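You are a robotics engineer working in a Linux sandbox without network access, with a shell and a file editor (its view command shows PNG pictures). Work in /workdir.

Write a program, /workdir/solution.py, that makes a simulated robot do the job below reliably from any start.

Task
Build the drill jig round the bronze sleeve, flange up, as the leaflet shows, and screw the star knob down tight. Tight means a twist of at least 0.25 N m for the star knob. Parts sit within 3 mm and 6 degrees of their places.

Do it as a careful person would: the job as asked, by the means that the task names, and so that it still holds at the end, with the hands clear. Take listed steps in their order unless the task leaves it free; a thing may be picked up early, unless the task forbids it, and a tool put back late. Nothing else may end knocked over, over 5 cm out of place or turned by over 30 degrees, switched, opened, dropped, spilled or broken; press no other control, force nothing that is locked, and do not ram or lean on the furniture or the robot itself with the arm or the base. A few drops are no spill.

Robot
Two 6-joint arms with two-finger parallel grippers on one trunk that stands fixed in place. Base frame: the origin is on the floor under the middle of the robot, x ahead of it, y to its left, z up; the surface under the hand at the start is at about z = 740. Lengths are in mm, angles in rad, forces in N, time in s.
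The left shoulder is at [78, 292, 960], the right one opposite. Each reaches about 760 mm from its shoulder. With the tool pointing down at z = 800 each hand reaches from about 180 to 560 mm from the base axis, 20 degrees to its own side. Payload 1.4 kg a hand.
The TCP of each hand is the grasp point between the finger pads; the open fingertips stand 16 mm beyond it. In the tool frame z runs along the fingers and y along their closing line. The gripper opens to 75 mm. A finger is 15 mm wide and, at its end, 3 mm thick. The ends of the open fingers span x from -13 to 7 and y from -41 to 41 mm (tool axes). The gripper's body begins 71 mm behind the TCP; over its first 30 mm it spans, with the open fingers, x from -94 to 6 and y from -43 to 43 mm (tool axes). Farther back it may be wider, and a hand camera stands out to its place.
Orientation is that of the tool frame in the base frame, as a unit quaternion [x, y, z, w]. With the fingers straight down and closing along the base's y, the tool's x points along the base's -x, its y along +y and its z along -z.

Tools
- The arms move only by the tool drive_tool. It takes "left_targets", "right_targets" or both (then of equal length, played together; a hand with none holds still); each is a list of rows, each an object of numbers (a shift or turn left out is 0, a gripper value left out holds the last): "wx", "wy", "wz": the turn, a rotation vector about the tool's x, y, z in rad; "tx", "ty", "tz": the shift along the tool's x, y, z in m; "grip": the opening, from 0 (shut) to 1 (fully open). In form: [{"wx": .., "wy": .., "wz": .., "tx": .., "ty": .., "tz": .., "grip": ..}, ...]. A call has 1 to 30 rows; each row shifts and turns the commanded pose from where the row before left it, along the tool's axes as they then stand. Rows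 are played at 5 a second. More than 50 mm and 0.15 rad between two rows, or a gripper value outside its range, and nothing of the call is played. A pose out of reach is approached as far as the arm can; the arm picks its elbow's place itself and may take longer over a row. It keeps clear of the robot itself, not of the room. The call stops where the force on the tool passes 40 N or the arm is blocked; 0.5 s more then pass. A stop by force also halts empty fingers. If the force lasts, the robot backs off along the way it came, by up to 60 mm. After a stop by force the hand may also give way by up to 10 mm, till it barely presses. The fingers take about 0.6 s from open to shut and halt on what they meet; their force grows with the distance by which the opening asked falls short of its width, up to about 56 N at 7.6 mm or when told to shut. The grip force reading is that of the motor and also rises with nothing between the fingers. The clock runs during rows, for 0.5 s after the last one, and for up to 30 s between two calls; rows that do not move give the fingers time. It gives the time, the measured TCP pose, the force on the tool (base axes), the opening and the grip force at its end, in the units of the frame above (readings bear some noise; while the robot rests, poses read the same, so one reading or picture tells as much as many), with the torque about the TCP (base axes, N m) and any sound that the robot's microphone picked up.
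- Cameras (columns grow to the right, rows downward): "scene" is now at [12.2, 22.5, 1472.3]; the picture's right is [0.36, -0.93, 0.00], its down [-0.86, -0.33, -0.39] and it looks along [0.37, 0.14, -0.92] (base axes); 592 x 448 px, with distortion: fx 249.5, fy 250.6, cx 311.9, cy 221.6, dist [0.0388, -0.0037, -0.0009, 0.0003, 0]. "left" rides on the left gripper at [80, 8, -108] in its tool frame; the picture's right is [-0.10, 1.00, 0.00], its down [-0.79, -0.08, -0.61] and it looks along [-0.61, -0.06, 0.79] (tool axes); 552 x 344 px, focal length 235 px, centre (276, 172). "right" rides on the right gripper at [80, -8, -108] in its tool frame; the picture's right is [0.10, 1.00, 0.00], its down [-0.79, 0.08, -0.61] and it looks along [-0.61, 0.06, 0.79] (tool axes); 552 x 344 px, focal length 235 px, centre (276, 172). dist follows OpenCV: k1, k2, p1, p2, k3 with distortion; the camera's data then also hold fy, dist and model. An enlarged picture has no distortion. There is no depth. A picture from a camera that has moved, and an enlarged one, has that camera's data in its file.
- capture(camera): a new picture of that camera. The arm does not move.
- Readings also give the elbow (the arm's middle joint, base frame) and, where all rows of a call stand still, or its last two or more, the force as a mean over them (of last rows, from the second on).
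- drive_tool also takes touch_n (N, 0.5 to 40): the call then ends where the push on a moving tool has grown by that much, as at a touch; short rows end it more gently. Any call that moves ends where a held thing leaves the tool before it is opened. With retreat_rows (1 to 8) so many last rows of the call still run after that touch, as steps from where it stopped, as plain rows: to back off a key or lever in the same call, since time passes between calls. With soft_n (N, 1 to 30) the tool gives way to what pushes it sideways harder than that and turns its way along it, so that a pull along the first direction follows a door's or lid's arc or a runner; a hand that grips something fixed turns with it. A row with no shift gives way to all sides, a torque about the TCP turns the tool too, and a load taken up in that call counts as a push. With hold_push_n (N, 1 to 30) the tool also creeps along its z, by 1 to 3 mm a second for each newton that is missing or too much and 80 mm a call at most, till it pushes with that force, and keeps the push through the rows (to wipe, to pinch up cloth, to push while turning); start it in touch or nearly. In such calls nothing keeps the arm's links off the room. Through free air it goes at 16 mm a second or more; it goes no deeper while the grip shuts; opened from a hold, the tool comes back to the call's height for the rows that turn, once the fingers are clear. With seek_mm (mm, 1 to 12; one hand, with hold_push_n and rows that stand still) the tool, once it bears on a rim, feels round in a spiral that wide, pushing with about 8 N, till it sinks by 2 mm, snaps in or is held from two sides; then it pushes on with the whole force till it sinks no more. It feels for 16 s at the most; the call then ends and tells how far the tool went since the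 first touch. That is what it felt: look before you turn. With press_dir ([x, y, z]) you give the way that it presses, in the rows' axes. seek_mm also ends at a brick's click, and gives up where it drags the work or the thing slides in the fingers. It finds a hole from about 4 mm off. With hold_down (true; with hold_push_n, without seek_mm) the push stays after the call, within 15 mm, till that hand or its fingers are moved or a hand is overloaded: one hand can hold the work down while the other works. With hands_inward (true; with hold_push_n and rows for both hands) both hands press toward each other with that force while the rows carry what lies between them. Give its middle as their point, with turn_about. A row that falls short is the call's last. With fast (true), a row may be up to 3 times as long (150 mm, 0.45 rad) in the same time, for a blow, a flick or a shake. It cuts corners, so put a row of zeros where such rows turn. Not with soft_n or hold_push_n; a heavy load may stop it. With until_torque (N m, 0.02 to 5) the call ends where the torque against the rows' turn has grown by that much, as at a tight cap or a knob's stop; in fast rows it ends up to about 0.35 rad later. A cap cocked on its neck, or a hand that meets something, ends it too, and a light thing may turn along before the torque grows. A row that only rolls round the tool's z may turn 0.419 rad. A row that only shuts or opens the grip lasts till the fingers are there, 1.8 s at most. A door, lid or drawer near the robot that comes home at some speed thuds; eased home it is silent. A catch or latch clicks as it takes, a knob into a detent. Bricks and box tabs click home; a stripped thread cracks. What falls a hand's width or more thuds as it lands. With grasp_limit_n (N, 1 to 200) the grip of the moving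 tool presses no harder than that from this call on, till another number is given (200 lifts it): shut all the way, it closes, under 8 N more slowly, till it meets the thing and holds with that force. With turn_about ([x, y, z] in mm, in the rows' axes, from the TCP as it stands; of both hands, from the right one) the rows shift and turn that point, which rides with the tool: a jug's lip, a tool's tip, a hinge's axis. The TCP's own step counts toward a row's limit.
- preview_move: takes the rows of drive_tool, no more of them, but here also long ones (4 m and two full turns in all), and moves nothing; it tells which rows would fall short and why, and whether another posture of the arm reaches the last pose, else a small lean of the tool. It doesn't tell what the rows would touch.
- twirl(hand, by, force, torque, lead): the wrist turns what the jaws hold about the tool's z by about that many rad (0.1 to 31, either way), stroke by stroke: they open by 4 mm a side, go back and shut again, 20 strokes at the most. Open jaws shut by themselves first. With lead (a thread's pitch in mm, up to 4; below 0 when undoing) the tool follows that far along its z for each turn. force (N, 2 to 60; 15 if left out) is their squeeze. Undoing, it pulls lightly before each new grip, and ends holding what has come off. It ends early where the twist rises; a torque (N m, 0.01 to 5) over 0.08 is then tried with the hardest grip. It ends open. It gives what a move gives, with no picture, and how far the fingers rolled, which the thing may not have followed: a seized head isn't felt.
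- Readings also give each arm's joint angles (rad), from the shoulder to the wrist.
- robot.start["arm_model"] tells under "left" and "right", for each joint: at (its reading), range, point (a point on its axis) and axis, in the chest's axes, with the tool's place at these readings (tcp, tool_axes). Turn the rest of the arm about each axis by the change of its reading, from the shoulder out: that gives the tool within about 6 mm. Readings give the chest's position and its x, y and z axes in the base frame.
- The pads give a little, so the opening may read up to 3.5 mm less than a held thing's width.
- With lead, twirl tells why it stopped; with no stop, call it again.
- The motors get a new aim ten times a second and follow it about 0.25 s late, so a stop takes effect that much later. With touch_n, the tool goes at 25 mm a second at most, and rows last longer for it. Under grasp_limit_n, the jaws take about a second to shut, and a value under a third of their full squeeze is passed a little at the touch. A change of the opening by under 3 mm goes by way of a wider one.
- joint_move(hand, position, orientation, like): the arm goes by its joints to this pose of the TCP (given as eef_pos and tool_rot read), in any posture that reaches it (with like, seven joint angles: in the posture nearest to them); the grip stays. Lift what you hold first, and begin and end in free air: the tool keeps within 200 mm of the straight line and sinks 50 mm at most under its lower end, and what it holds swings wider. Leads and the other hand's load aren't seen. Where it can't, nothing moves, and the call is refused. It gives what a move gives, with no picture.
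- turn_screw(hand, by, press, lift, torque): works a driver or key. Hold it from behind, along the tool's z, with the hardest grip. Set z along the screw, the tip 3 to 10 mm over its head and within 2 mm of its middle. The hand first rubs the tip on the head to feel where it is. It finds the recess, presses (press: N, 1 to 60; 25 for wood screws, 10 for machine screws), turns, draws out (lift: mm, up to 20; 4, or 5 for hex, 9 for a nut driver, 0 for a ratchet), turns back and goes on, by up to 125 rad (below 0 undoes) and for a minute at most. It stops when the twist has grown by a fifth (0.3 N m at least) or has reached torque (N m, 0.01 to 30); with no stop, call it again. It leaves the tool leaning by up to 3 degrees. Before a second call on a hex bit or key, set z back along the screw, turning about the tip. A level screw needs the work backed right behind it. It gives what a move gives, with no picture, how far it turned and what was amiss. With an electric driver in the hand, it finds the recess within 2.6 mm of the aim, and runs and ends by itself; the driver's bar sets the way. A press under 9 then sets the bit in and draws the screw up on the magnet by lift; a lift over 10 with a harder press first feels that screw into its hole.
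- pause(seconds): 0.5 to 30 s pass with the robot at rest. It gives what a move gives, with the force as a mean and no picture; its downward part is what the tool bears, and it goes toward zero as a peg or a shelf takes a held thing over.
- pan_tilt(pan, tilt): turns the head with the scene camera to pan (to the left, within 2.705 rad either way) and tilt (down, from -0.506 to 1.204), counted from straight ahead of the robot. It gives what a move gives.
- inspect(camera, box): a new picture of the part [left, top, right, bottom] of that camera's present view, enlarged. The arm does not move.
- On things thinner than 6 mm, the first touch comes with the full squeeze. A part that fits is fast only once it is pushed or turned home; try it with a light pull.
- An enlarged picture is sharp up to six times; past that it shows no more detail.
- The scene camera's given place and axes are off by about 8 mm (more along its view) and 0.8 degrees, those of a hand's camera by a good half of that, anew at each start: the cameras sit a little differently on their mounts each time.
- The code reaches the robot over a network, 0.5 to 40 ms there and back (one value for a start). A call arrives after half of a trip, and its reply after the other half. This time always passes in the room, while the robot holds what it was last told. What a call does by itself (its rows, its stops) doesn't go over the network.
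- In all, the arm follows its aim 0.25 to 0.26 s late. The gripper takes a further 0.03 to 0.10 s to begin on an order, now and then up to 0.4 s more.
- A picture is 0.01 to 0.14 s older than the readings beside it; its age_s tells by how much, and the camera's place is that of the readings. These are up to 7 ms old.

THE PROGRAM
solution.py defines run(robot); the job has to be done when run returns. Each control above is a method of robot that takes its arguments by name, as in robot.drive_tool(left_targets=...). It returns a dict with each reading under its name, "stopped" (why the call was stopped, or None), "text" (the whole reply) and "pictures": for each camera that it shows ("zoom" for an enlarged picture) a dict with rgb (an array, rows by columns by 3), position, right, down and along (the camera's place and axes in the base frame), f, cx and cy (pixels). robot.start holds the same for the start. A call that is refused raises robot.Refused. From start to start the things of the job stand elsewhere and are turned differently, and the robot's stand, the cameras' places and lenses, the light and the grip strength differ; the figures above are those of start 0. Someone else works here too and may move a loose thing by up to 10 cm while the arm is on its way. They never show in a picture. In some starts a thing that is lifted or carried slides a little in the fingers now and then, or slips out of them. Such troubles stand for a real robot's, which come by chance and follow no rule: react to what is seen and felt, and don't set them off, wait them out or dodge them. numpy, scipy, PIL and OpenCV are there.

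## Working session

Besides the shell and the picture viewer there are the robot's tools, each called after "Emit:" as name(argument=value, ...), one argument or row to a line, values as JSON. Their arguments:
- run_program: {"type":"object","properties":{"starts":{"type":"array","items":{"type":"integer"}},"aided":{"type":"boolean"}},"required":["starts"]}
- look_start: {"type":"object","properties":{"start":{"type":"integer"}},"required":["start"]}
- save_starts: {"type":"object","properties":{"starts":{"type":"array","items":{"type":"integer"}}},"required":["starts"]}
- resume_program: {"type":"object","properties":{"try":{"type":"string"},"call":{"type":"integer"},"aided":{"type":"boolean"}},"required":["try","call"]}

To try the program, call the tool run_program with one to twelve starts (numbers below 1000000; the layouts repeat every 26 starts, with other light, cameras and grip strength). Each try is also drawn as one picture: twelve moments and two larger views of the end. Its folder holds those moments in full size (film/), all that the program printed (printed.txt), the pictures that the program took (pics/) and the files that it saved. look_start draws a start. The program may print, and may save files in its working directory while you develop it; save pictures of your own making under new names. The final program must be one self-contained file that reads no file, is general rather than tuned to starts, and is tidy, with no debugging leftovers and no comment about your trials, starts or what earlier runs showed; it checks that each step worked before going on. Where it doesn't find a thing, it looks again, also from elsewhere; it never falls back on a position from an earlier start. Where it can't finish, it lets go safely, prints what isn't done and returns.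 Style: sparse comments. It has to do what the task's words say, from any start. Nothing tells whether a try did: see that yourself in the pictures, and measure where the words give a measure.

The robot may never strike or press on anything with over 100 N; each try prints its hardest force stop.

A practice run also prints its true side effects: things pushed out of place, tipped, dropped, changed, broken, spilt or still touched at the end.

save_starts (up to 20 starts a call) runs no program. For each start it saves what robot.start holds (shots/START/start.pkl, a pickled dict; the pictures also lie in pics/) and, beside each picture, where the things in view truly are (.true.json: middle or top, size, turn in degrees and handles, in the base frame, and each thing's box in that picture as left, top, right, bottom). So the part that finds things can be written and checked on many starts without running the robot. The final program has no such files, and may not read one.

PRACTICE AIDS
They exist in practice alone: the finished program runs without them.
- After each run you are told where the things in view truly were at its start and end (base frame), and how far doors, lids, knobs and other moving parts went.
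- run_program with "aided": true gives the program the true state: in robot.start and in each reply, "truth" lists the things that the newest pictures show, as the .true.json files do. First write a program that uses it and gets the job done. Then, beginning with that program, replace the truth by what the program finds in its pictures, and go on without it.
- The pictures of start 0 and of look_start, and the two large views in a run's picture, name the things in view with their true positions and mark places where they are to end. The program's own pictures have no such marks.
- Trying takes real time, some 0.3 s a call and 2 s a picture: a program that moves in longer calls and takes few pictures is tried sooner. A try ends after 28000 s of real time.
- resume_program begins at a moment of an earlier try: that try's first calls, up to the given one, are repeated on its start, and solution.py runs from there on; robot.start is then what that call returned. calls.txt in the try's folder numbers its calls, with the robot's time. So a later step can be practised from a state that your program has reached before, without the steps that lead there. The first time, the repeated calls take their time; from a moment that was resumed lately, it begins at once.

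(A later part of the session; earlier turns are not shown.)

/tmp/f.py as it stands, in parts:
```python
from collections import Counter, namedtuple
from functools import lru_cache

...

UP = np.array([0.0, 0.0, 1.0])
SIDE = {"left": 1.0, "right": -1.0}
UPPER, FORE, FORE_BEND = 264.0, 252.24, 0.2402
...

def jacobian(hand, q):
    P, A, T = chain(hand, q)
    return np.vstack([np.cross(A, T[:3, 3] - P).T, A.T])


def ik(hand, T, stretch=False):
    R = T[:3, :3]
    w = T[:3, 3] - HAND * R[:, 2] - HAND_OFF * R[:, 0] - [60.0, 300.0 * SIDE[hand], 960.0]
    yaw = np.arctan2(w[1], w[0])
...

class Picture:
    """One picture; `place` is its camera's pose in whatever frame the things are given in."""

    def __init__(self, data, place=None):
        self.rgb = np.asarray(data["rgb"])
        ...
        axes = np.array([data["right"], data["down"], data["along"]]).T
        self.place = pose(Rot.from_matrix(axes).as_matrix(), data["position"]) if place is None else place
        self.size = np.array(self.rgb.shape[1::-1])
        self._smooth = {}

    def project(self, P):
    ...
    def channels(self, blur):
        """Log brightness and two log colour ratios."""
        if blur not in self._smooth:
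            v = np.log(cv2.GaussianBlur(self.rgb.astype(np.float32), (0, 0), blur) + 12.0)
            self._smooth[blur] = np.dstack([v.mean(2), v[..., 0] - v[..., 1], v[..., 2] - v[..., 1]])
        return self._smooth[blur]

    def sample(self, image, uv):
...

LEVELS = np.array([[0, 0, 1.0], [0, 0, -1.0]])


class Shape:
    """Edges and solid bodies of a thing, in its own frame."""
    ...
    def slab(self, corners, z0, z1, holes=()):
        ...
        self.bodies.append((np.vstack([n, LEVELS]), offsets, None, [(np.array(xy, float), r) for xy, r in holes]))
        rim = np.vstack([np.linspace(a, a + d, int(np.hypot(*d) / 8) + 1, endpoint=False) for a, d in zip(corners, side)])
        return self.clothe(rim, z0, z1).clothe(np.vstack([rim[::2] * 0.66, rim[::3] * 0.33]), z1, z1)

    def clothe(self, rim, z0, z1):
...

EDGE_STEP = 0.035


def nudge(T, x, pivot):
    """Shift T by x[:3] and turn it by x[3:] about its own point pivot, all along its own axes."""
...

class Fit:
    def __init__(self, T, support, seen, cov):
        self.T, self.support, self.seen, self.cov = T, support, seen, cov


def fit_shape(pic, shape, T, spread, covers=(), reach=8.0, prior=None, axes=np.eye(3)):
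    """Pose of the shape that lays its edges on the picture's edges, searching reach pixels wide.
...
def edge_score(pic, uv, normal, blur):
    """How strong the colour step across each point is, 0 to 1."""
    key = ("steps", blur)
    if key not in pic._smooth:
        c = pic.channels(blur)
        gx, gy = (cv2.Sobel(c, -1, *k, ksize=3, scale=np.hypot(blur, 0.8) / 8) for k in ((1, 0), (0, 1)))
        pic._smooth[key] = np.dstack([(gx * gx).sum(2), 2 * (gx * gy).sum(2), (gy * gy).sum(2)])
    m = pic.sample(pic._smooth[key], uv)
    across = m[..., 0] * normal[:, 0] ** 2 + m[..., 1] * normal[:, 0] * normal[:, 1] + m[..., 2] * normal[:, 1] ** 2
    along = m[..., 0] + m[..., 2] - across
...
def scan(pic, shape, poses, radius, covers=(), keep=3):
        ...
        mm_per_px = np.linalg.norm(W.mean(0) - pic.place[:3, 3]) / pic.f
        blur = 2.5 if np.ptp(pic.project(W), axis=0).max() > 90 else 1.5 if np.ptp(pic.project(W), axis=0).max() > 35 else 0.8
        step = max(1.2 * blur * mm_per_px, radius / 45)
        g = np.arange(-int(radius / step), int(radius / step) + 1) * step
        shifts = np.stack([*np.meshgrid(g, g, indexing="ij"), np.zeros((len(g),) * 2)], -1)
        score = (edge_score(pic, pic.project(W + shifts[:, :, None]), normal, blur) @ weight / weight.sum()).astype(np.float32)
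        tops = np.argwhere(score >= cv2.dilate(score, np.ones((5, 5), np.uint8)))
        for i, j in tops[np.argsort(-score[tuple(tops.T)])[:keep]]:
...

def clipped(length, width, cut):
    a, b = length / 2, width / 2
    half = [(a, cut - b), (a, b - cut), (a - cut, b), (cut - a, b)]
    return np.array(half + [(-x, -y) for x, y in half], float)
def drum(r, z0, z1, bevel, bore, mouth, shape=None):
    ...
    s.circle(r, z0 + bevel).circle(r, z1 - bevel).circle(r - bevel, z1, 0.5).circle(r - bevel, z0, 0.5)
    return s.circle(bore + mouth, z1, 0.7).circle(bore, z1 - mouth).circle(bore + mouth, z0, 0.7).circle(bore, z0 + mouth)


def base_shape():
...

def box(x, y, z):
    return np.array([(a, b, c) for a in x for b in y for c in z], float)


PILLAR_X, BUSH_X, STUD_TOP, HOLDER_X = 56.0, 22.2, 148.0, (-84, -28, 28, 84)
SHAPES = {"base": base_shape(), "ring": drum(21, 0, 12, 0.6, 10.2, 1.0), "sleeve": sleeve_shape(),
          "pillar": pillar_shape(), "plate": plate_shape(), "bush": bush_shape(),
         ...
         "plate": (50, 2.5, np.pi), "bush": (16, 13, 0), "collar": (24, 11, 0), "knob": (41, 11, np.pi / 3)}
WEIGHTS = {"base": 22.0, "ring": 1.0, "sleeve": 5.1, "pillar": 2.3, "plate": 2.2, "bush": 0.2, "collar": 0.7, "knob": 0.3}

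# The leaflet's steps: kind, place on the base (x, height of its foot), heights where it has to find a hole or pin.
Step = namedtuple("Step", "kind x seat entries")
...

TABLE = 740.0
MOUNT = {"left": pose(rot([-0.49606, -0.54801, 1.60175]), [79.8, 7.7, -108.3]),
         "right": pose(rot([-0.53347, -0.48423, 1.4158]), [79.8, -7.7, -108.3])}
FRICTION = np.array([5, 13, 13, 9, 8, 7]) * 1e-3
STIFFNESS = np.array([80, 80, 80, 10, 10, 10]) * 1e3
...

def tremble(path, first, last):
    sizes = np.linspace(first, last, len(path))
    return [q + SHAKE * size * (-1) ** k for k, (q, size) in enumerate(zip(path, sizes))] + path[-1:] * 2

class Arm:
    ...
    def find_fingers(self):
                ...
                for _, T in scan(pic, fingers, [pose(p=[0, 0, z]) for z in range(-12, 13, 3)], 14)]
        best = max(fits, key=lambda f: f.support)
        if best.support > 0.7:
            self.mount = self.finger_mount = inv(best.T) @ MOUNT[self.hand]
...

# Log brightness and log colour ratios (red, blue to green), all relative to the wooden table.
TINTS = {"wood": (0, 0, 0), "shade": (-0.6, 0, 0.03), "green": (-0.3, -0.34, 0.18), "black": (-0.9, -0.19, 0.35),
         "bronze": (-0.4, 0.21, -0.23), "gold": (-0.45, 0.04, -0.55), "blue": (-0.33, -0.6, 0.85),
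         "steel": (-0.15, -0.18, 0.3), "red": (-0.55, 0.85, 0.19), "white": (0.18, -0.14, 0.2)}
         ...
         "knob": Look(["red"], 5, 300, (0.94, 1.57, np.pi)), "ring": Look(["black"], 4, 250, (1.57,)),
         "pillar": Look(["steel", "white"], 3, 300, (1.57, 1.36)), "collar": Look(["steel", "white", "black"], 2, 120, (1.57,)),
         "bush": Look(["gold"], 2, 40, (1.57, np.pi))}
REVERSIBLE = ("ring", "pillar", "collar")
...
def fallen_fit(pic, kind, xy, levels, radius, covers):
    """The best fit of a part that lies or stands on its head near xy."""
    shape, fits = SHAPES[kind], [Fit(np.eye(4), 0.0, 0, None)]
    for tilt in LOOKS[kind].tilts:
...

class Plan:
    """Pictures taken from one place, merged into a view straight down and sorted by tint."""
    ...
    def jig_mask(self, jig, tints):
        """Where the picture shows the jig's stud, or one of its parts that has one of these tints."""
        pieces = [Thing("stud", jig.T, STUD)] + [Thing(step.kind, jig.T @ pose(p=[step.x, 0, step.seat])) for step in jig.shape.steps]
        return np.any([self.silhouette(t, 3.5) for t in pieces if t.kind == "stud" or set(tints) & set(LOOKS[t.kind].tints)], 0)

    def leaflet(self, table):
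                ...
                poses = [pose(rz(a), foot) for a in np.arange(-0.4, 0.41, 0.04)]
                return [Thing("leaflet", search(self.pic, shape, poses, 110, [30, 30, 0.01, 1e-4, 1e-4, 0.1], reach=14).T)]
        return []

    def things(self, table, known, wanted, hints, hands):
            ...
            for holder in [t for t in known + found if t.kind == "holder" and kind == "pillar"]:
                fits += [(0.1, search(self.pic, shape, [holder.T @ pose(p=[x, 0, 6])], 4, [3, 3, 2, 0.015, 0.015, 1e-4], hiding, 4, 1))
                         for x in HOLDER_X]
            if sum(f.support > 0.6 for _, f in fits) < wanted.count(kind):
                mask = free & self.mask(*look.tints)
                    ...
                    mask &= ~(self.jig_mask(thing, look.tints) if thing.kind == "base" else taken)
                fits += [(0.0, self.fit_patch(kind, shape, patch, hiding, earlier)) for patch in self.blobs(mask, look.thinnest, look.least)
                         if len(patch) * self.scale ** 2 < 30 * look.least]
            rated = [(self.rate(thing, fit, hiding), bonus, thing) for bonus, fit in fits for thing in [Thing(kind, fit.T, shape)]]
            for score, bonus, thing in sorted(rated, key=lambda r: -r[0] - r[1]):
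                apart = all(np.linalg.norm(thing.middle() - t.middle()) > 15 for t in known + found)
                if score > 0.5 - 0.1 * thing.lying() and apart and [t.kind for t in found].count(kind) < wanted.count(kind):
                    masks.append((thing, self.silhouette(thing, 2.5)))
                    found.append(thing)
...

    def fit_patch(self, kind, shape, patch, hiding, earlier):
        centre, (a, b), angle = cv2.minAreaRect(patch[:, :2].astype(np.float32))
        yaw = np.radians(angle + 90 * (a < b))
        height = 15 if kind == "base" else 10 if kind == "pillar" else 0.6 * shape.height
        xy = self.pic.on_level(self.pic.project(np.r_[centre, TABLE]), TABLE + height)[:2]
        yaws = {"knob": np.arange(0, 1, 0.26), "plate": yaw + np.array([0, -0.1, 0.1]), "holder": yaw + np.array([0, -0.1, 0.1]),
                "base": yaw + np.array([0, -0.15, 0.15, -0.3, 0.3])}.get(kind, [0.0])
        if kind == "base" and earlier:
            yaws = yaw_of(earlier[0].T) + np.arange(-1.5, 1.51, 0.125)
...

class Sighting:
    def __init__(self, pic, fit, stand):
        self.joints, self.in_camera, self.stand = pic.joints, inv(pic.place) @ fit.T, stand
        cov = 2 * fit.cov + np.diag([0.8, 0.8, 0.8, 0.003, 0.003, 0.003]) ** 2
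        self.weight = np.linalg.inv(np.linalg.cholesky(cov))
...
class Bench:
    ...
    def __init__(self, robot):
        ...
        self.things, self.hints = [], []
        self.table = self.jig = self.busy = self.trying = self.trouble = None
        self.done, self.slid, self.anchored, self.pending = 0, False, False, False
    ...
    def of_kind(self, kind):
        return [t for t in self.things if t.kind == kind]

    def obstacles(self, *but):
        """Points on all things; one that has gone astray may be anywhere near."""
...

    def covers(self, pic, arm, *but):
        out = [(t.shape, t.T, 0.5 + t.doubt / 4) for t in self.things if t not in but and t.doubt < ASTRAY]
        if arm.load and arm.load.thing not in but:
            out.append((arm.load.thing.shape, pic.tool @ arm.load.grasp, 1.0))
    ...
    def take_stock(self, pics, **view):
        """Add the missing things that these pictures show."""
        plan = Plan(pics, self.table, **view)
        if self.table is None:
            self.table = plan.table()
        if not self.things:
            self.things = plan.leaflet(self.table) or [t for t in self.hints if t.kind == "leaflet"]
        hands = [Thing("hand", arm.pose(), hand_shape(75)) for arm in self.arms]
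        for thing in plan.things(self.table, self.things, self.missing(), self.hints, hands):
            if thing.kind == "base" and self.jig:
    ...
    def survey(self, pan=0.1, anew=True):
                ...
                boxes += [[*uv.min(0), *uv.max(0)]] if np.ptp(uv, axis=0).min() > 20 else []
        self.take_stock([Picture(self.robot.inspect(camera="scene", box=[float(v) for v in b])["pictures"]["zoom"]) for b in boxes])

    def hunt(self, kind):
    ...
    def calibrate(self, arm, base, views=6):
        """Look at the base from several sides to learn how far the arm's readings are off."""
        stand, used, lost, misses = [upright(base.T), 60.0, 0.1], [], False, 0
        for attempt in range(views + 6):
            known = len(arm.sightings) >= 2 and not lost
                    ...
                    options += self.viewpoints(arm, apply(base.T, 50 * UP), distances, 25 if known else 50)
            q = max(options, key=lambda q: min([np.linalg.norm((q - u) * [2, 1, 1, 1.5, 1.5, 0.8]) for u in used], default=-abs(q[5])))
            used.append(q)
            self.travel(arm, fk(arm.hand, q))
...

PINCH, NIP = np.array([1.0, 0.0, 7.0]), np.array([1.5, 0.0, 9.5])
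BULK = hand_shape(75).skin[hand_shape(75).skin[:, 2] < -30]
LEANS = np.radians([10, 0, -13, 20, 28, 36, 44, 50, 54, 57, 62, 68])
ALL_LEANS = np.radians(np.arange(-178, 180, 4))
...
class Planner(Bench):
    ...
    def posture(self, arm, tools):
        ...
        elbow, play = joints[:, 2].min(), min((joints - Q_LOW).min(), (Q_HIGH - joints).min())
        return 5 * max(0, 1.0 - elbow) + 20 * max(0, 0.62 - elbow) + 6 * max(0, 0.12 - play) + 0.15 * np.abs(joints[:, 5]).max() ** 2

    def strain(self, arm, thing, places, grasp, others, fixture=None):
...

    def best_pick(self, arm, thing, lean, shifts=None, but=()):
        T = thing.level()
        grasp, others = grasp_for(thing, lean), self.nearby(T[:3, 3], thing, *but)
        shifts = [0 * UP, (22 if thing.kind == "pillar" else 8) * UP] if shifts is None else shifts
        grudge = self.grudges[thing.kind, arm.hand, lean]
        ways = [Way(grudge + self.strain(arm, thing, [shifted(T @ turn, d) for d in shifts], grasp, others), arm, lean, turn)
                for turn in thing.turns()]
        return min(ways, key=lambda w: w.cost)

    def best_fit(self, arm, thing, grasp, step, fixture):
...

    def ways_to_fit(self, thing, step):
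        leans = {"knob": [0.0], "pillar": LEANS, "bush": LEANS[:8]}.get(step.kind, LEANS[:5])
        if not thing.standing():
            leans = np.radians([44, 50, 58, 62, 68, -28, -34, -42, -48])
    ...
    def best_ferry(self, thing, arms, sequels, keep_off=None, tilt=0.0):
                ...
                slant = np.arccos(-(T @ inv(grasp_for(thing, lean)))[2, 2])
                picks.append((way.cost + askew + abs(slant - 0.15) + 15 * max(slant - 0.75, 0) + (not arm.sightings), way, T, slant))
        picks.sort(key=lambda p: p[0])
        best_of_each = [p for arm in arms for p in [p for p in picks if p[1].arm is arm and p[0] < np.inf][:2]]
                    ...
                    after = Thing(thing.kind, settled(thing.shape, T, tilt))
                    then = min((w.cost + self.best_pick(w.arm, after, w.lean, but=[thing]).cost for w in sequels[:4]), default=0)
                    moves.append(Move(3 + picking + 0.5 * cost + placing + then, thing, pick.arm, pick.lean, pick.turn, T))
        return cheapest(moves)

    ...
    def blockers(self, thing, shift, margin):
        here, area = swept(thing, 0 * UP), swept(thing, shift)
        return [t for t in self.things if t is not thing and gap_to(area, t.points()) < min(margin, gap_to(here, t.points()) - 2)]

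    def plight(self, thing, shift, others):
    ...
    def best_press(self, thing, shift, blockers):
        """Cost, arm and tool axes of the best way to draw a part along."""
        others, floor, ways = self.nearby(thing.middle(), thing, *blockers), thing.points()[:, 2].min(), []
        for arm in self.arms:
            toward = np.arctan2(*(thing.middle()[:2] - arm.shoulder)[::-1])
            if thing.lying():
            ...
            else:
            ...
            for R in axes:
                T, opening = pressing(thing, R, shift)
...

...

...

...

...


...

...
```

View /workdir/runs/001_start0/pics/003_zoom.png

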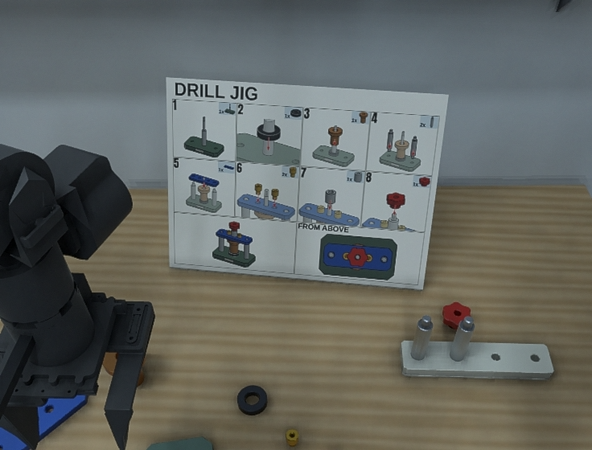

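```bash
cd /workdir/dev; cat > tidy1.py <<'E'
from sub import sub, cut
sub('kin.py', [
("from collections import Counter, namedtuple\n", '''"""Builds the drill jig round the bronze sleeve and screws the star knob down tight.

The head's camera surveys the table. Each arm learns the error of its joint readings from views of the jig's base.
Parts are found, taken and fitted by matching their edges in the hand's camera; after a setback the table is surveyed
anew. Lengths are in mm, angles in rad, forces in N; poses are 4 x 4 matrices.
"""
from collections import Counter, namedtuple
'''),
("\nUP = np.array", "\n# ---- Geometry and kinematics ----\n\nUP = np.array"),
('''def jacobian(hand, q):
    P, A, T = chain(hand, q)
    return np.vstack([np.cross(A, T[:3, 3] - P).T, A.T])


''', ''),
('''def ik(hand, T, stretch=False):
''', '''def ik(hand, T, stretch=False):
    """Joint angles for a pose; out of reach, None or with stretch those of the arm stretched toward it."""
'''),
])
sub('vis.py', [
("\n\nclass Picture:", '''

# ---- Fitting shapes to pictures ----

EDGE_STEP = 0.035
LEVELS = np.array([[0, 0, 1.0], [0, 0, -1.0]])
# support: the share of the edges that the picture bears out; seen: how many edge points were in view.
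Fit = namedtuple("Fit", "T support seen cov")


class Picture:'''),
('''LEVELS = np.array([[0, 0, 1.0], [0, 0, -1.0]])


class Shape''', 'class Shape'),
('''EDGE_STEP = 0.035


def nudge''', 'def nudge'),
('''class Fit:
    def __init__(self, T, support, seen, cov):
        self.T, self.support, self.seen, self.cov = T, support, seen, cov


''', ''),
('''    def __init__(self, data, place=None):''', '''    def __init__(self, data):'''),
('''data["position"]) if place is None else place''', '''data["position"])'''),
('''        self._smooth = {}
''', '''        self._channels, self._steps = {}, {}
'''),
('''        if blur not in self._smooth:
            v = np.log(cv2.GaussianBlur(self.rgb.astype(np.float32), (0, 0), blur) + 12.0)
            self._smooth[blur] = np.dstack([v.mean(2), v[..., 0] - v[..., 1], v[..., 2] - v[..., 1]])
        return self._smooth[blur]
''', '''        if blur not in self._channels:
            v = np.log(cv2.GaussianBlur(self.rgb.astype(np.float32), (0, 0), blur) + 12.0)
            self._channels[blur] = np.dstack([v.mean(2), v[..., 0] - v[..., 1], v[..., 2] - v[..., 1]])
        return self._channels[blur]

    def steps(self, blur):
        """The structure tensor of the channels."""
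        if blur not in self._steps:
            c = self.channels(blur)
            gx, gy = (cv2.Sobel(c, -1, *k, ksize=3, scale=np.hypot(blur, 0.8) / 8) for k in ((1, 0), (0, 1)))
            self._steps[blur] = np.dstack([(gx * gx).sum(2), 2 * (gx * gy).sum(2), (gy * gy).sum(2)])
        return self._steps[blur]
'''),
('''    key = ("steps", blur)
    if key not in pic._smooth:
        c = pic.channels(blur)
        gx, gy = (cv2.Sobel(c, -1, *k, ksize=3, scale=np.hypot(blur, 0.8) / 8) for k in ((1, 0), (0, 1)))
        pic._smooth[key] = np.dstack([(gx * gx).sum(2), 2 * (gx * gy).sum(2), (gy * gy).sum(2)])
    m = pic.sample(pic._smooth[key], uv)
''', '''    m = pic.sample(pic.steps(blur), uv)
'''),
('''        rim = np.vstack([np.linspace(a, a + d, int(np.hypot(*d) / 8) + 1, endpoint=False) for a, d in zip(corners, side)])
''', '''        rim = np.vstack([np.linspace(a, a + d, int(np.hypot(*d) / 8) + 1, endpoint=False)
                         for a, d in zip(corners, side)])
'''),
('''        blur = 2.5 if np.ptp(pic.project(W), axis=0).max() > 90 else 1.5 if np.ptp(pic.project(W), axis=0).max() > 35 else 0.8
''', '''        extent = np.ptp(pic.project(W), axis=0).max()
        blur = 2.5 if extent > 90 else 1.5 if extent > 35 else 0.8
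'''),
('''        score = (edge_score(pic, pic.project(W + shifts[:, :, None]), normal, blur) @ weight / weight.sum()).astype(np.float32)
''', '''        score = np.float32(edge_score(pic, pic.project(W + shifts[:, :, None]), normal, blur) @ weight / weight.sum())
'''),
])
sub('parts.py', [
("\n\ndef clipped(", '''

# ---- The parts, the leaflet's steps and the hand ----

PILLAR_X, BUSH_X, STUD_TOP, HOLDER_X = 56.0, 22.2, 148.0, (-84, -28, 28, 84)


def box(x, y, z):
    return np.array([(a, b, c) for a in x for b in y for c in z], float)


def clipped('''),
('''def box(x, y, z):
    return np.array([(a, b, c) for a in x for b in y for c in z], float)


PILLAR_X, BUSH_X, STUD_TOP, HOLDER_X = 56.0, 22.2, 148.0, (-84, -28, 28, 84)
SHAPES''', 'SHAPES'),
('''    return s.circle(bore + mouth, z1, 0.7).circle(bore, z1 - mouth).circle(bore + mouth, z0, 0.7).circle(bore, z0 + mouth)
''', '''    s.circle(bore + mouth, z1, 0.7).circle(bore, z1 - mouth)
    return s.circle(bore + mouth, z0, 0.7).circle(bore, z0 + mouth)
'''),
('''WEIGHTS = {"base": 22.0, "ring": 1.0, "sleeve": 5.1, "pillar": 2.3, "plate": 2.2, "bush": 0.2, "collar": 0.7, "knob": 0.3}
''', '''WEIGHTS = {"base": 22.0, "ring": 1.0, "sleeve": 5.1, "pillar": 2.3,
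           "plate": 2.2, "bush": 0.2, "collar": 0.7, "knob": 0.3}
'''),
])
sub('arm.py', [
("\n\nTABLE = 740.0\n", "\n\n# ---- One arm ----\n\nTABLE = 740.0\n"),
('''def tremble(path, first, last):
''', '''def tremble(path, first, last):
    """The path with a dither about the size of the joints' friction."""
'''),
('''        best = max(fits, key=lambda f: f.support)
        print("fingers"''', '''        best = max(fits, key=lambda f: f.support, default=NO_FIT)
        print("fingers"'''),
])
sub('vis.py', [('Fit = namedtuple("Fit", "T support seen cov")\n', 'Fit = namedtuple("Fit", "T support seen cov")\nNO_FIT = Fit(np.eye(4), 0.0, 0, None)\n')])
sub('see.py', [
("\n\n# Log brightness and log colour", "\n\n# ---- Finding things on the table ----\n\n# Log brightness and log colour"),
('''         "pillar": Look(["steel", "white"], 3, 300, (1.57, 1.36)), "collar": Look(["steel", "white", "black"], 2, 120, (1.57,)),
         "bush": Look(["gold"], 2, 40, (1.57, np.pi))}''', '''         "pillar": Look(["steel", "white"], 3, 300, (1.57, 1.36)),
         "collar": Look(["steel", "white", "black"], 2, 120, (1.57,)), "bush": Look(["gold"], 2, 40, (1.57, np.pi))}'''),
("[Fit(np.eye(4), 0.0, 0, None)]", "[NO_FIT]"),
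("class Plan:", "class TopView:"),
('''        pieces = [Thing("stud", jig.T, STUD)] + [Thing(step.kind, jig.T @ pose(p=[step.x, 0, step.seat])) for step in jig.shape.steps]
        return np.any([self.silhouette(t, 3.5) for t in pieces if t.kind == "stud" or set(tints) & set(LOOKS[t.kind].tints)], 0)
''', '''        pieces = [Thing(step.kind, jig.T @ pose(p=[step.x, 0, step.seat])) for step in jig.shape.steps
                  if set(tints) & set(LOOKS[step.kind].tints)]
        return np.any([self.silhouette(t, 3.5) for t in pieces + [Thing("stud", jig.T, STUD)]], 0)
'''),
('''                return [Thing("leaflet", search(self.pic, shape, poses, 110, [30, 30, 0.01, 1e-4, 1e-4, 0.1], reach=14).T)]
''', '''                fit = search(self.pic, shape, poses, 110, [30, 30, 0.01, 1e-4, 1e-4, 0.1], reach=14)
                return [Thing("leaflet", fit.T)]
'''),
('''                fits += [(0.1, search(self.pic, shape, [holder.T @ pose(p=[x, 0, 6])], 4, [3, 3, 2, 0.015, 0.015, 1e-4], hiding, 4, 1))
                         for x in HOLDER_X]
''', '''                fits += [(0.1, search(self.pic, shape, [T], 4, [3, 3, 2, 0.015, 0.015, 1e-4], hiding, 4, 1))
                         for T in (holder.T @ pose(p=[x, 0, 6]) for x in HOLDER_X)]
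'''),
('''                fits += [(0.0, self.fit_patch(kind, shape, patch, hiding, earlier)) for patch in self.blobs(mask, look.thinnest, look.least)
''', '''                fits += [(0.0, self.fit_patch(kind, shape, patch, hiding, earlier))
                         for patch in self.blobs(mask, look.thinnest, look.least)
'''),
('''            rated = [(self.rate(thing, fit, hiding), bonus, thing) for bonus, fit in fits for thing in [Thing(kind, fit.T, shape)]]
''', '''            rated = [(self.rate(thing, fit, hiding), bonus, thing)
                     for bonus, fit in fits for thing in [Thing(kind, fit.T, shape)]]
'''),
('''                if score > 0.5 - 0.1 * thing.lying() and apart and [t.kind for t in found].count(kind) < wanted.count(kind):
''', '''                lacking = [t.kind for t in found].count(kind) < wanted.count(kind)
                if score > 0.5 - 0.1 * thing.lying() and apart and lacking:
'''),
('''        yaws = {"knob": np.arange(0, 1, 0.26), "plate": yaw + np.array([0, -0.1, 0.1]), "holder": yaw + np.array([0, -0.1, 0.1]),
                "base": yaw + np.array([0, -0.15, 0.15, -0.3, 0.3])}.get(kind, [0.0])
''', '''        along = yaw + np.array([0, -0.1, 0.1])
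        yaws = {"knob": np.arange(0, 1, 0.26), "plate": along, "holder": along,
                "base": yaw + np.array([0, -0.15, 0.15, -0.3, 0.3])}.get(kind, [0.0])
'''),
('''    def fit_patch(self, kind, shape, patch, hiding, earlier):
''', '''    def fit_patch(self, kind, shape, patch, hiding, earlier):
        """The best fit of a thing, standing or fallen, to a patch of its tint."""
'''),
])
sub('world.py', [
("\n\nclass Sighting:\n", '\n\n# ---- Surveying, moving about and calibrating ----\n\nclass Sighting:\n    """The base as a hand\'s camera saw it; stand is its supposed pose with the doubt in mm and rad."""\n\n'),
("plan = Plan(pics, self.table, **view)", "top = TopView(pics, self.table, **view)"),
("self.table = plan.table()", "self.table = top.table()"),
("self.things = plan.leaflet(", "self.things = top.leaflet("),
("for thing in plan.things(", "for thing in top.things("),
("show_stock(self, plan)", "show_stock(self, top)"),
('''        self.take_stock([Picture(self.robot.inspect(camera="scene", box=[float(v) for v in b])["pictures"]["zoom"]) for b in boxes])
''', '''        replies = (self.robot.inspect(camera="scene", box=[float(v) for v in b]) for b in boxes)
        self.take_stock([Picture(reply["pictures"]["zoom"]) for reply in replies])
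'''),
("for attempt in range(views + 6):", "for _ in range(views + 6):"),
('''            q = max(options, key=lambda q: min([np.linalg.norm((q - u) * [2, 1, 1, 1.5, 1.5, 0.8]) for u in used], default=-abs(q[5])))
''', '''            if not options:
                break
            q = max(options, key=novelty)
'''),
('''        stand, used, lost, misses = [upright(base.T), 60.0, 0.1], [], False, 0
''', '''        def novelty(q):
            return min((np.linalg.norm((q - u) * [2, 1, 1, 1.5, 1.5, 0.8]) for u in used), default=-abs(q[5]))

        stand, used, lost, misses = [upright(base.T), 60.0, 0.1], [], False, 0
'''),
('''    def covers(self, pic, arm, *but):
''', '''    def covers(self, pic, arm, *but):
        """What may hide a thing in the arm's picture."""
'''),
])
sub('plan.py', [
("\n\nPINCH, NIP =", "\n\n# ---- Planning ----\n\nPINCH, NIP ="),
('''        return 5 * max(0, 1.0 - elbow) + 20 * max(0, 0.62 - elbow) + 6 * max(0, 0.12 - play) + 0.15 * np.abs(joints[:, 5]).max() ** 2
''', '''        stretch = 5 * max(0, 1.0 - elbow) + 20 * max(0, 0.62 - elbow)
        return stretch + 6 * max(0, 0.12 - play) + 0.15 * np.abs(joints[:, 5]).max() ** 2
'''),
('''        ways = [Way(grudge + self.strain(arm, thing, [shifted(T @ turn, d) for d in shifts], grasp, others), arm, lean, turn)
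                for turn in thing.turns()]
        return min(ways, key=lambda w: w.cost)
''', '''        ways = [(self.strain(arm, thing, [shifted(T @ turn, d) for d in shifts], grasp, others), turn)
                for turn in thing.turns()]
        cost, turn = min(ways, key=lambda w: w[0])
        return Way(cost + grudge, arm, lean, turn)
'''),
('''                picks.append((way.cost + askew + abs(slant - 0.15) + 15 * max(slant - 0.75, 0) + (not arm.sightings), way, T, slant))
''', '''                cost = way.cost + askew + abs(slant - 0.15) + 15 * max(slant - 0.75, 0) + (not arm.sightings)
                picks.append((cost, way, T, slant))
'''),
('''                    then = min((w.cost + self.best_pick(w.arm, after, w.lean, but=[thing]).cost for w in sequels[:4]), default=0)
                    moves.append(Move(3 + picking + 0.5 * cost + placing + then, thing, pick.arm, pick.lean, pick.turn, T))
''', '''                    then = [w.cost + self.best_pick(w.arm, after, w.lean, but=[thing]).cost for w in sequels[:4]]
                    total = 3 + picking + 0.5 * cost + placing + min(then, default=0)
                    moves.append(Move(total, thing, pick.arm, pick.lean, pick.turn, T))
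'''),
('''        return [t for t in self.things if t is not thing and gap_to(area, t.points()) < min(margin, gap_to(here, t.points()) - 2)]
''', '''        return [t for t in self.things
                if t is not thing and gap_to(area, t.points()) < min(margin, gap_to(here, t.points()) - 2)]
'''),
('''                axes = [tool_axes(toward + a, lean) @ rz(roll) for a in (0, -0.4, 0.4) for lean in LEANS[:9] for roll in (0, -1.5, 1.5)]
''', '''                axes = [tool_axes(toward + a, lean) @ rz(roll)
                        for a in (0, -0.4, 0.4) for lean in LEANS[:9] for roll in (0, -1.5, 1.5)]
'''),
('''        others, floor, ways = self.nearby(thing.middle(), thing, *blockers), thing.points()[:, 2].min(), []
''', '''        others, floor, ways = self.nearby(thing.middle(), thing, *blockers), thing.points()[:, 2].min(), []
        others = others[others[:, 2] > floor + 2]
'''),
('''                    room = min(clearance(shifted(T, s * shift), opening, others[others[:, 2] > floor + 2]) for s in (0, 0.5, 1))
''', '''                    room = min(clearance(shifted(T, s * shift), opening, others) for s in (0, 0.5, 1))
'''),
('''                    ways += [(cost + 0.15 * max(0, 24 - room) + 1 + R[2, 2] + (not arm.sightings), arm, R)] * int(room > 1.5)
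''', '''                    if room > 1.5:
                        ways.append((cost + 0.15 * max(0, 24 - room) + 1 + R[2, 2] + (not arm.sightings), arm, R))
'''),
('''                options += [(then + np.linalg.norm(shift) / 70 + 4 * len(blockers), shift, blockers)] * int(then < now - 0.9)
        return cheapest(Drag(cost + way[0], thing, *way[1:], shift, blockers) for cost, shift, blockers in sorted(options, key=lambda o: o[0])[:8]
''', '''                if then < now - 0.9:
                    options.append((then + np.linalg.norm(shift) / 70 + 4 * len(blockers), shift, blockers))
        return cheapest(Drag(cost + way[0], thing, *way[1:], shift, blockers)
                        for cost, shift, blockers in sorted(options, key=lambda o: o[0])[:8]
'''),
('''        return 230 - slack < reach < KNOB_REACH + slack and self.jig.T[0, 3] > 275 - slack and self.pillars_fit(10 + slack)
''', '''        well_placed = 230 - slack < reach < KNOB_REACH + slack and self.jig.T[0, 3] > 275 - slack
        return well_placed and self.pillars_fit(10 + slack)
'''),
('''                    cost = np.linalg.norm(shift) / 100 + 2.5 * len(blockers) + max(near - 350, 0) / 40 + max(far - 540, 0) / 100
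                    options.append((cost + max(35 - room, 0) / 15, shift, blockers))
''', '''                    cost = np.linalg.norm(shift) / 100 + 2.5 * len(blockers) + max(35 - room, 0) / 15
                    options.append((cost + max(near - 350, 0) / 40 + max(far - 540, 0) / 100, shift, blockers))
'''),
('''    def best_pick(self, arm, thing, lean, shifts=None, but=()):
''', '''    def best_pick(self, arm, thing, lean, shifts=None, but=()):
        """The best way to take a thing with that lean and move it by the shifts."""
'''),
('''    def ways_to_fit(self, thing, step):
''', '''    def ways_to_fit(self, thing, step):
        """The arms and leans with which a part can be fitted, the best first."""
'''),
])
sub('job.py', [
("\n\nTIGHT, PATIENCE = 0.55, 45\n", "\n\n# ---- Handling and fitting ----\n\nTIGHT = 0.55  # N m as read at the wrist, which includes the joints' friction\nPATIENCE = 45\n"),
('''            other = max(search(pic, thing.shape, poses, radius, [radius, radius, 5, 0.008, 0.008, 0.2], covers, 10, slack=0.004),
                        fallen_fit(pic, thing.kind, xy, levels, radius, covers), key=lambda f: f.support * (f.seen > 25))
''', '''            spread = [radius, radius, 5, 0.008, 0.008, 0.2]
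            standing = search(pic, thing.shape, poses, radius, spread, covers, 10, slack=0.004)
            fallen = fallen_fit(pic, thing.kind, xy, levels, radius, covers)
            other = max(standing, fallen, key=lambda f: f.support * (f.seen > 25))
'''),
('''        arm.opening = thing.gape(next((spare for spare in (22, 16) if clearance(tool(), thing.gape(spare), others) > 6), 10))
''', '''        spare = next((s for s in (22, 16) if clearance(tool(), thing.gape(s), others) > 6), 10)
        arm.opening = thing.gape(spare)
'''),
('''            best = cheapest((cost + rough, T) for rough, xy in spots for cost, T in self.ways_to_place(arm, thing, grasp, held, xy)[:1])
''', '''            best = cheapest((cost + rough, T) for rough, xy in spots
                            for cost, T in self.ways_to_place(arm, thing, grasp, held, xy)[:1])
'''),
('''        fit = Fit(T, 0.0, 1000, None) if rough else fit_shape(pic, fixture.shape, T, [2, 2, 2, 0.006, 0.006, 0.02], covers, 8)
        if fit.seen < 60 or (fit.seen < 150 and fit.support < 0.45):
            return pic
        for radius, turns, lifts in ((8 + 2 * fixture.doubt, (0,), (0, -5, 5)), (40, (0, -0.1, 0.1), (0, -8, 8, -16, 16))):
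''', '''        fit = NO_FIT
        if fixture.doubt <= 2:
            fit = fit_shape(pic, fixture.shape, T, [2, 2, 2, 0.006, 0.006, 0.02], covers, 8)
            if fit.seen < 60 or (fit.seen < 150 and fit.support < 0.45):
                return pic
        near, wide = (8 + 2 * fixture.doubt, (0,), (0, -5, 5)), (40, (0, -0.1, 0.1), (0, -8, 8, -16, 16))
        for radius, turns, lifts in (near, wide):
'''),
('''        fixture, arm, rough = self.fixture, self.arm, self.fixture.doubt > 2
''', '''        """Put the fixture's place right, unless too little of it shows; gives the picture."""
        fixture, arm = self.fixture, self.arm
'''),
('''        self.things = [t for t in things if t.kind != step.kind or np.hypot(*(t.middle() - self.jig.middle())[:2]) > 130]
''', '''        self.things = [t for t in things
                       if t.kind != step.kind or np.hypot(*(t.middle() - self.jig.middle())[:2]) > 130]
'''),
('''class Job(Handler):
''', '''# ---- The job ----

class Job(Handler):
    """Works through the leaflet's steps; `pending` tells that a part may be on the jig but not yet home."""

'''),
('''        except (Setback, self.robot.Refused) as trouble:
            print("SETBACK", trouble, self.busy and self.busy.reply["clock"])  #D
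            self.trouble = trouble
            for arm in self.arms if not isinstance(trouble, Setback) else ():
                arm.resync()
            return False
''', '''        except (Setback, self.robot.Refused, ValueError) as trouble:
            print(f"Setback: {trouble}")
            print("SETBACK", trouble, self.busy and self.busy.reply["clock"], traceback.format_exc() if not isinstance(trouble, Setback) else "")  #D
            if isinstance(trouble, self.robot.Refused):
                for arm in self.arms:
                    arm.resync()
            return False
'''),
('''        if self.done < len(STEPS):
            print(f"Not done ({self.trouble or 'no progress'}):", ", ".join(step.kind for step in STEPS[self.done:]))
        any(self.attempt(self.empty_hands) for _ in range(3))
        for arm in self.arms:
            self.attempt(lambda: self.park(arm))
''', '''        for _ in range(3):
            if self.attempt(self.empty_hands):
                break
        for arm in self.arms:
            self.attempt(lambda: self.park(arm))
        if self.done < len(STEPS):
            print("Not done, still to be fitted:", ", ".join(step.kind for step in STEPS[self.done:]))
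        else:
            print("Done: the jig is built and the knob is tight.")
'''),
('''    def advance(self):
''', '''    def advance(self):
        """One move toward the next step; a way that came to nothing counts against being chosen again."""
'''),
])
sub('world.py', [("self.table = self.jig = self.busy = self.trying = self.trouble = None", "self.table = self.jig = self.busy = self.trying = None")])
sub('dbg.py', [("import pickle\n", "import pickle, traceback\n"), ("('SETBACK', 'Not done', 'Done')", "('SETBACK', 'Not done', 'Done')")])
E
python3 tidy1.py && sed -i 's/\bPlan(/TopView(/g' sv2.py plan4.py mklay.py; grep -n "Picture(.*,.*)" *.py | grep -v bak | head; grep -n "fit\.\(T\|support\|seen\|cov\) *=[^=]" kin.py vis.py parts.py arm.py see.py world.py plan.py job.py
cat > final.sh <<'E'
#!/bin/bash
cd /workdir/dev; cat kin.py vis.py parts.py arm.py see.py world.py plan.py job.py | grep -v '#D$' > ${1:-/workdir/solution.py}; python3 unused.py ${1:-/workdir/solution.py}
E
chmod +x final.sh; ./final.sh /tmp/f.py
```

```text
arm.py:169:        pic = Picture(self.robot.inspect(camera=self.hand, box=[float(v) for v in box])["pictures"]["zoom"])
fing.py:8:        h=e['cam']; p=Picture(e['pic']); Rd=pose(Rot.from_quat(e['read'][h+'_tool_rot']).as_matrix(),e['read'][h+'_eef_pos'])
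off.py:14:    return [Picture(e['pic']) for e in L if e['tag'] in('wide','tile')]
see.py:99:        self.pic = Picture({"rgb": np.zeros((rows, cols, 3), np.uint8), "f": (eye[2] - TABLE) / scale,
see_v1.py:71:        self.pic = Picture({"rgb": np.zeros((rows, cols, 3), np.uint8), "f": (eye[2] - TABLE) / scale,
sv0.py:5:    top = Picture({"rgb": np.zeros((size[1], size[0], 3), np.uint8), "f": (eye[2] - TABLE) / scale, "cx": (high[1] - eye[1]) / scale, "cy": (high[0] - eye[0]) / scale,
sv0.py:15:    return [Picture(e['pic']) for e in L if e['tag'] in('wide','tile')]
sv2.py:11:def pics_of(s): return [Picture({**d,'rgb':cv2.imread(f[:-5]+'.png')[...,::-1].copy()}) for f,d in s]
t.py:5:        p=Picture(s['pictures'][h]); T=pose(Rot.from_quat(s[h+'_tool_rot']).as_matrix(),s[h+'_eef_pos']); D=inv(MOUNT[h])@inv(T)@p.place
tidy1.py:182:('''        self.take_stock([Picture(self.robot.inspect(camera="scene", box=[float(v) for v in b])["pictures"]["zoom"]) for b in boxes])
unused def run
lines 2214 long []
```

```bash
cd /workdir/dev; cat sv2.py; sed -n 1,200p plan4.py
```

```text
exec(open('off.py').read())
import glob,re,os
def surveys(run):
    fs=sorted(glob.glob(run+'/pics/*_zoom.json'),key=lambda f:int(os.path.basename(f).split('_')[0])); out=[]; last=None
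    for f in fs:
        d=json.load(open(f)); n=int(os.path.basename(f).split('_')[0])
        if d['position'][2]<1400: continue
        if last is None or n!=last+1: out.append([])
        last=n; out[-1].append((f,d))
    return out
def pics_of(s): return [Picture({**d,'rgb':cv2.imread(f[:-5]+'.png')[...,::-1].copy()}) for f,d in s]
if __name__=='__main__':
  for run in sys.argv[1:]:
    run='/workdir/runs/'+run; k=int(run.split('start')[1])%26
    t0=time.time(); LOG.clear()
    p=TopView(pics_of(surveys(run)[0]),None); tab=p.table(); lf=p.leaflet(tab)
    class RR: start={h+k:v for h,y in (('left',1),('right',-1)) for k,v in (('_tool_rot',Rot.from_matrix(tool_axes(.8*y,.1)).as_quat()),('_eef_pos',[215,520*y,1000]),('_gripper_width',75))}
    hands=[Thing('hand',Arm(RR,h).pose(),hand_shape(75)) for h in SIDE]
    want=['base','holder','plate','sleeve','knob','ring','pillar','pillar','collar','bush','bush']
    th=p.things(tab,lf,want,[],hands)
    miss=list(want)
    for t in th: miss.remove(t.kind)
    print(run[14:],'%.0fs'%(time.time()-t0),len(lf),'MISSING' if miss else '',miss,[t.kind for t in th if not t.standing()],' '.join('%s:%.2f/%.2f%s'%(l[0][:3],l[1],l[5],'' if l[4]>.9 else '(%.1f)'%(l[4])) for l in LOG if l[1]>.4 and l[5]>.15),flush=True)
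"""plan4.py seed prob layouts: dry run of the whole plan, with things shoved at random"""
exec(open('off.py').read())
class Dry(Job):
    def use(s,arm): s.busy=arm; arm.sightings=[1]; return True
    def survey(s,*a,**k): pass
    def regard(s,*a): pass
    def close_in(s,*a): return True
    def lift(s,arm,thing,way): s.things.remove(thing); arm.load=Load(thing,None); s.last=thing; s.log.append('%s%s%d'%(thing.kind[:3],arm.hand[0].upper(),round(np.degrees(way.lean))))
    def put_down(s,arm,spot):
        t=s.last; tl=min((0,)+LOOKS[t.kind].tilts,key=lambda a:abs(a-np.arccos(min(spot[2,2],1)))); t.T=settled(t.shape,spot,tl); s.things.append(t); s.log[-1]+='>'
    def slide(s,arm,way,shift): s.jig.T=shifted(s.jig.T,shift); s.slid=True; s.log.append('SLIDE')
    def drag(s,arm,thing,axes,shift): thing.T=shifted(thing.T,shift); s.log.append('DRAG(%s %d,%d lean %d)'%(thing.kind,*shift[:2],np.degrees(np.arccos(-axes[2,2]))))
    def clear_of_jig(s,arm): pass
Fitting.approach=Fitting.finish=lambda s:None
def print(*a,**k):
    if a and a[0] not in('slide','drag') and a[0] not in GRIPS: _print(*a,**k)
R.start['clock']=0
def make(k):
    j=Dry(R); j.table,th=pickle.load(open(f'lay{k}.pkl','rb')); j.things=[Thing(*a) for a in th]; j.jig=j.of_kind('base')[0]; j.log=[]
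    return j
def free(j,t,gap):
    return t.shape.distance(apply(inv(t.T),j.obstacles(t)))>gap and all(o.shape.distance(apply(inv(o.T),t.points()))>gap for o in j.things if o is not t) and min(cv2.pointPolygonTest(j.table,(p[0],p[1]),True) for p in t.points()[::4])>10
def reach(t): return min(np.hypot(t.T[0,3]-60,t.T[1,3]-s) for s in (300,-300))
rng=np.random.default_rng(int(sys.argv[1])); shove,fall=map(float,sys.argv[2].split(','))
for k in map(int,sys.argv[3:]):
    j=make(k); t0=time.time(); seen=-1; n=0
    while j.done<9:
        step=STEPS[j.done]; t=j.of_kind(step.kind)[0]
        if seen<j.done:
            seen=j.done; n=0; T0=t.T
            if step.kind!='pillar' and rng.random()<shove:
                while 1:
                    t.T=shifted(T0,rng.uniform(50,100)*rz(rng.uniform(0,6.28))[:,0])
                    if free(j,t,12) and reach(t)<712: break
                j.log.append('[shove %d]'%reach(t))
            elif step.kind not in('ring','plate') and rng.random()<fall:
                while 1:
                    tilt=rng.choice([a for a in LOOKS[t.kind].tilts if a!=1.36])
                    t.T=resting(t.shape,T0[:2,3]+rng.uniform(0,.5)*(j.jig.T[:2,3]-T0[:2,3])+rng.normal(size=2)*35,rng.uniform(0,6.28),tilt,spin=np.pi/6)
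                    if free(j,t,.5): break
                j.log.append('[fall %.1f r%d gap %d]'%(tilt,reach(t),t.shape.distance(apply(inv(t.T),j.obstacles(t)))))
        try: j.advance(); n+=1
        except Setback as e: j.log.append('FAIL %s at %s'%(e,t.T[:2,3].round())); n=99
        if n>12:
            j.log.append('FAIL'); j.things.remove(t); j.done+=1; j.jig.shape=built(j.done)
    _print(k,'%.0fs'%(time.time()-t0),' '.join(j.log),flush=True)
```

```bash
cd /workdir/dev; (timeout 500 python3 sv2.py 032_start16 032_start17 032_start21 032_start23 031_start14 | cut -c1-220) & timeout 500 python3 plan4.py 1 0.15,0.15 11 16 17 5 7; wait; ./build.sh $(cat files.txt) hook.py
```

```text
11 87s SLIDE rinL-13 [fall 3.1 r367 gap 120] sleL-130> sleL30> sleL10 pilL36 [fall 1.6 r500 gap 29] pilL-42 DRAG(plate -101,-42 lean 27) plaL10 [fall 3.1 r511 gap 35] busL28 busR-130> busL-38> busL0 colL10 knoL0
032_start16 20s 1  [] [] bas:0.84/0.83 hol:0.74/0.76 pla:0.81/0.84 sle:0.79/0.87 kno:0.88/0.86 rin:0.82/0.68 pil:0.80/0.75 pil:0.80/0.66 col:0.76/0.52 bus:0.80/0.87 bus:0.76/0.86
032_start17 27s 1  [] [] bas:0.79/0.82 hol:0.75/0.85 pla:0.79/0.81 sle:0.74/0.86 kno:0.80/0.85 rin:0.69/0.67 pil:0.65/0.79 pil:0.65/0.73 col:0.70/0.43 col:0.46/0.18(0.0) bus:0.60/0.86 bus:0.68/0.84
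032_start21 23s 1  [] [] bas:0.81/0.85 hol:0.67/0.84 pla:0.82/0.83 sle:0.78/0.87 kno:0.84/0.86 rin:0.82/0.80 pil:0.65/0.61 pil:0.68/0.45 col:0.74/0.44 bus:0.68/0.87 bus:0.71/0.86
032_start23 29s 1  [] [] bas:0.85/0.83 hol:0.73/0.84 pla:0.76/0.79 sle:0.73/0.87 kno:0.88/0.85 rin:0.84/0.73 pil:0.77/0.68 pil:0.78/0.53 col:0.70/0.50 col:0.51/0.32(-0.0) bus:0.64/0.85 bus:0.70/0.85
031_start14 20s 1  [] [] bas:0.67/0.86 hol:0.74/0.86 pla:0.76/0.86 sle:0.75/0.87 kno:0.88/0.86 rin:0.79/0.71 pil:0.72/0.78 pil:0.78/0.72 col:0.75/0.48 bus:0.75/0.87 bus:0.72/0.84
16 74s SLIDE rinL-13 sleL28 pilL20 [fall 1.6 r439 gap 2] pilL-48 DRAG(plate -56,56 lean 27) plaL20 busL0 [fall 3.1 r449 gap 48] busR-130> busL-38> busL-13 [fall 1.6 r477 gap 37] colL-46> colL10 [fall 3.1 r574 gap 42] knoR-146> knoL-34> knoL0
17 37s rinL-13 sleL10 pilL20 pilL-13 plaL10 busL0 [fall 1.6 r344 gap 65] busL-38> busL-13 colR54> colL10 knoL0
5 47s [shove 634] sleL10> SLIDE rinL44> rinL-13 sleL10 pilL28 pilL36 plaL10 [shove 411] busL0 busL0 colL10 knoL0
7 80s SLIDE rinR-13 sleL10 pilL54 pilR20 plaL10 [fall 3.1 r318 gap 48] busR36> busL-13 busL-130> busR-38> busR0 colR28 knoR10> knoL0
```

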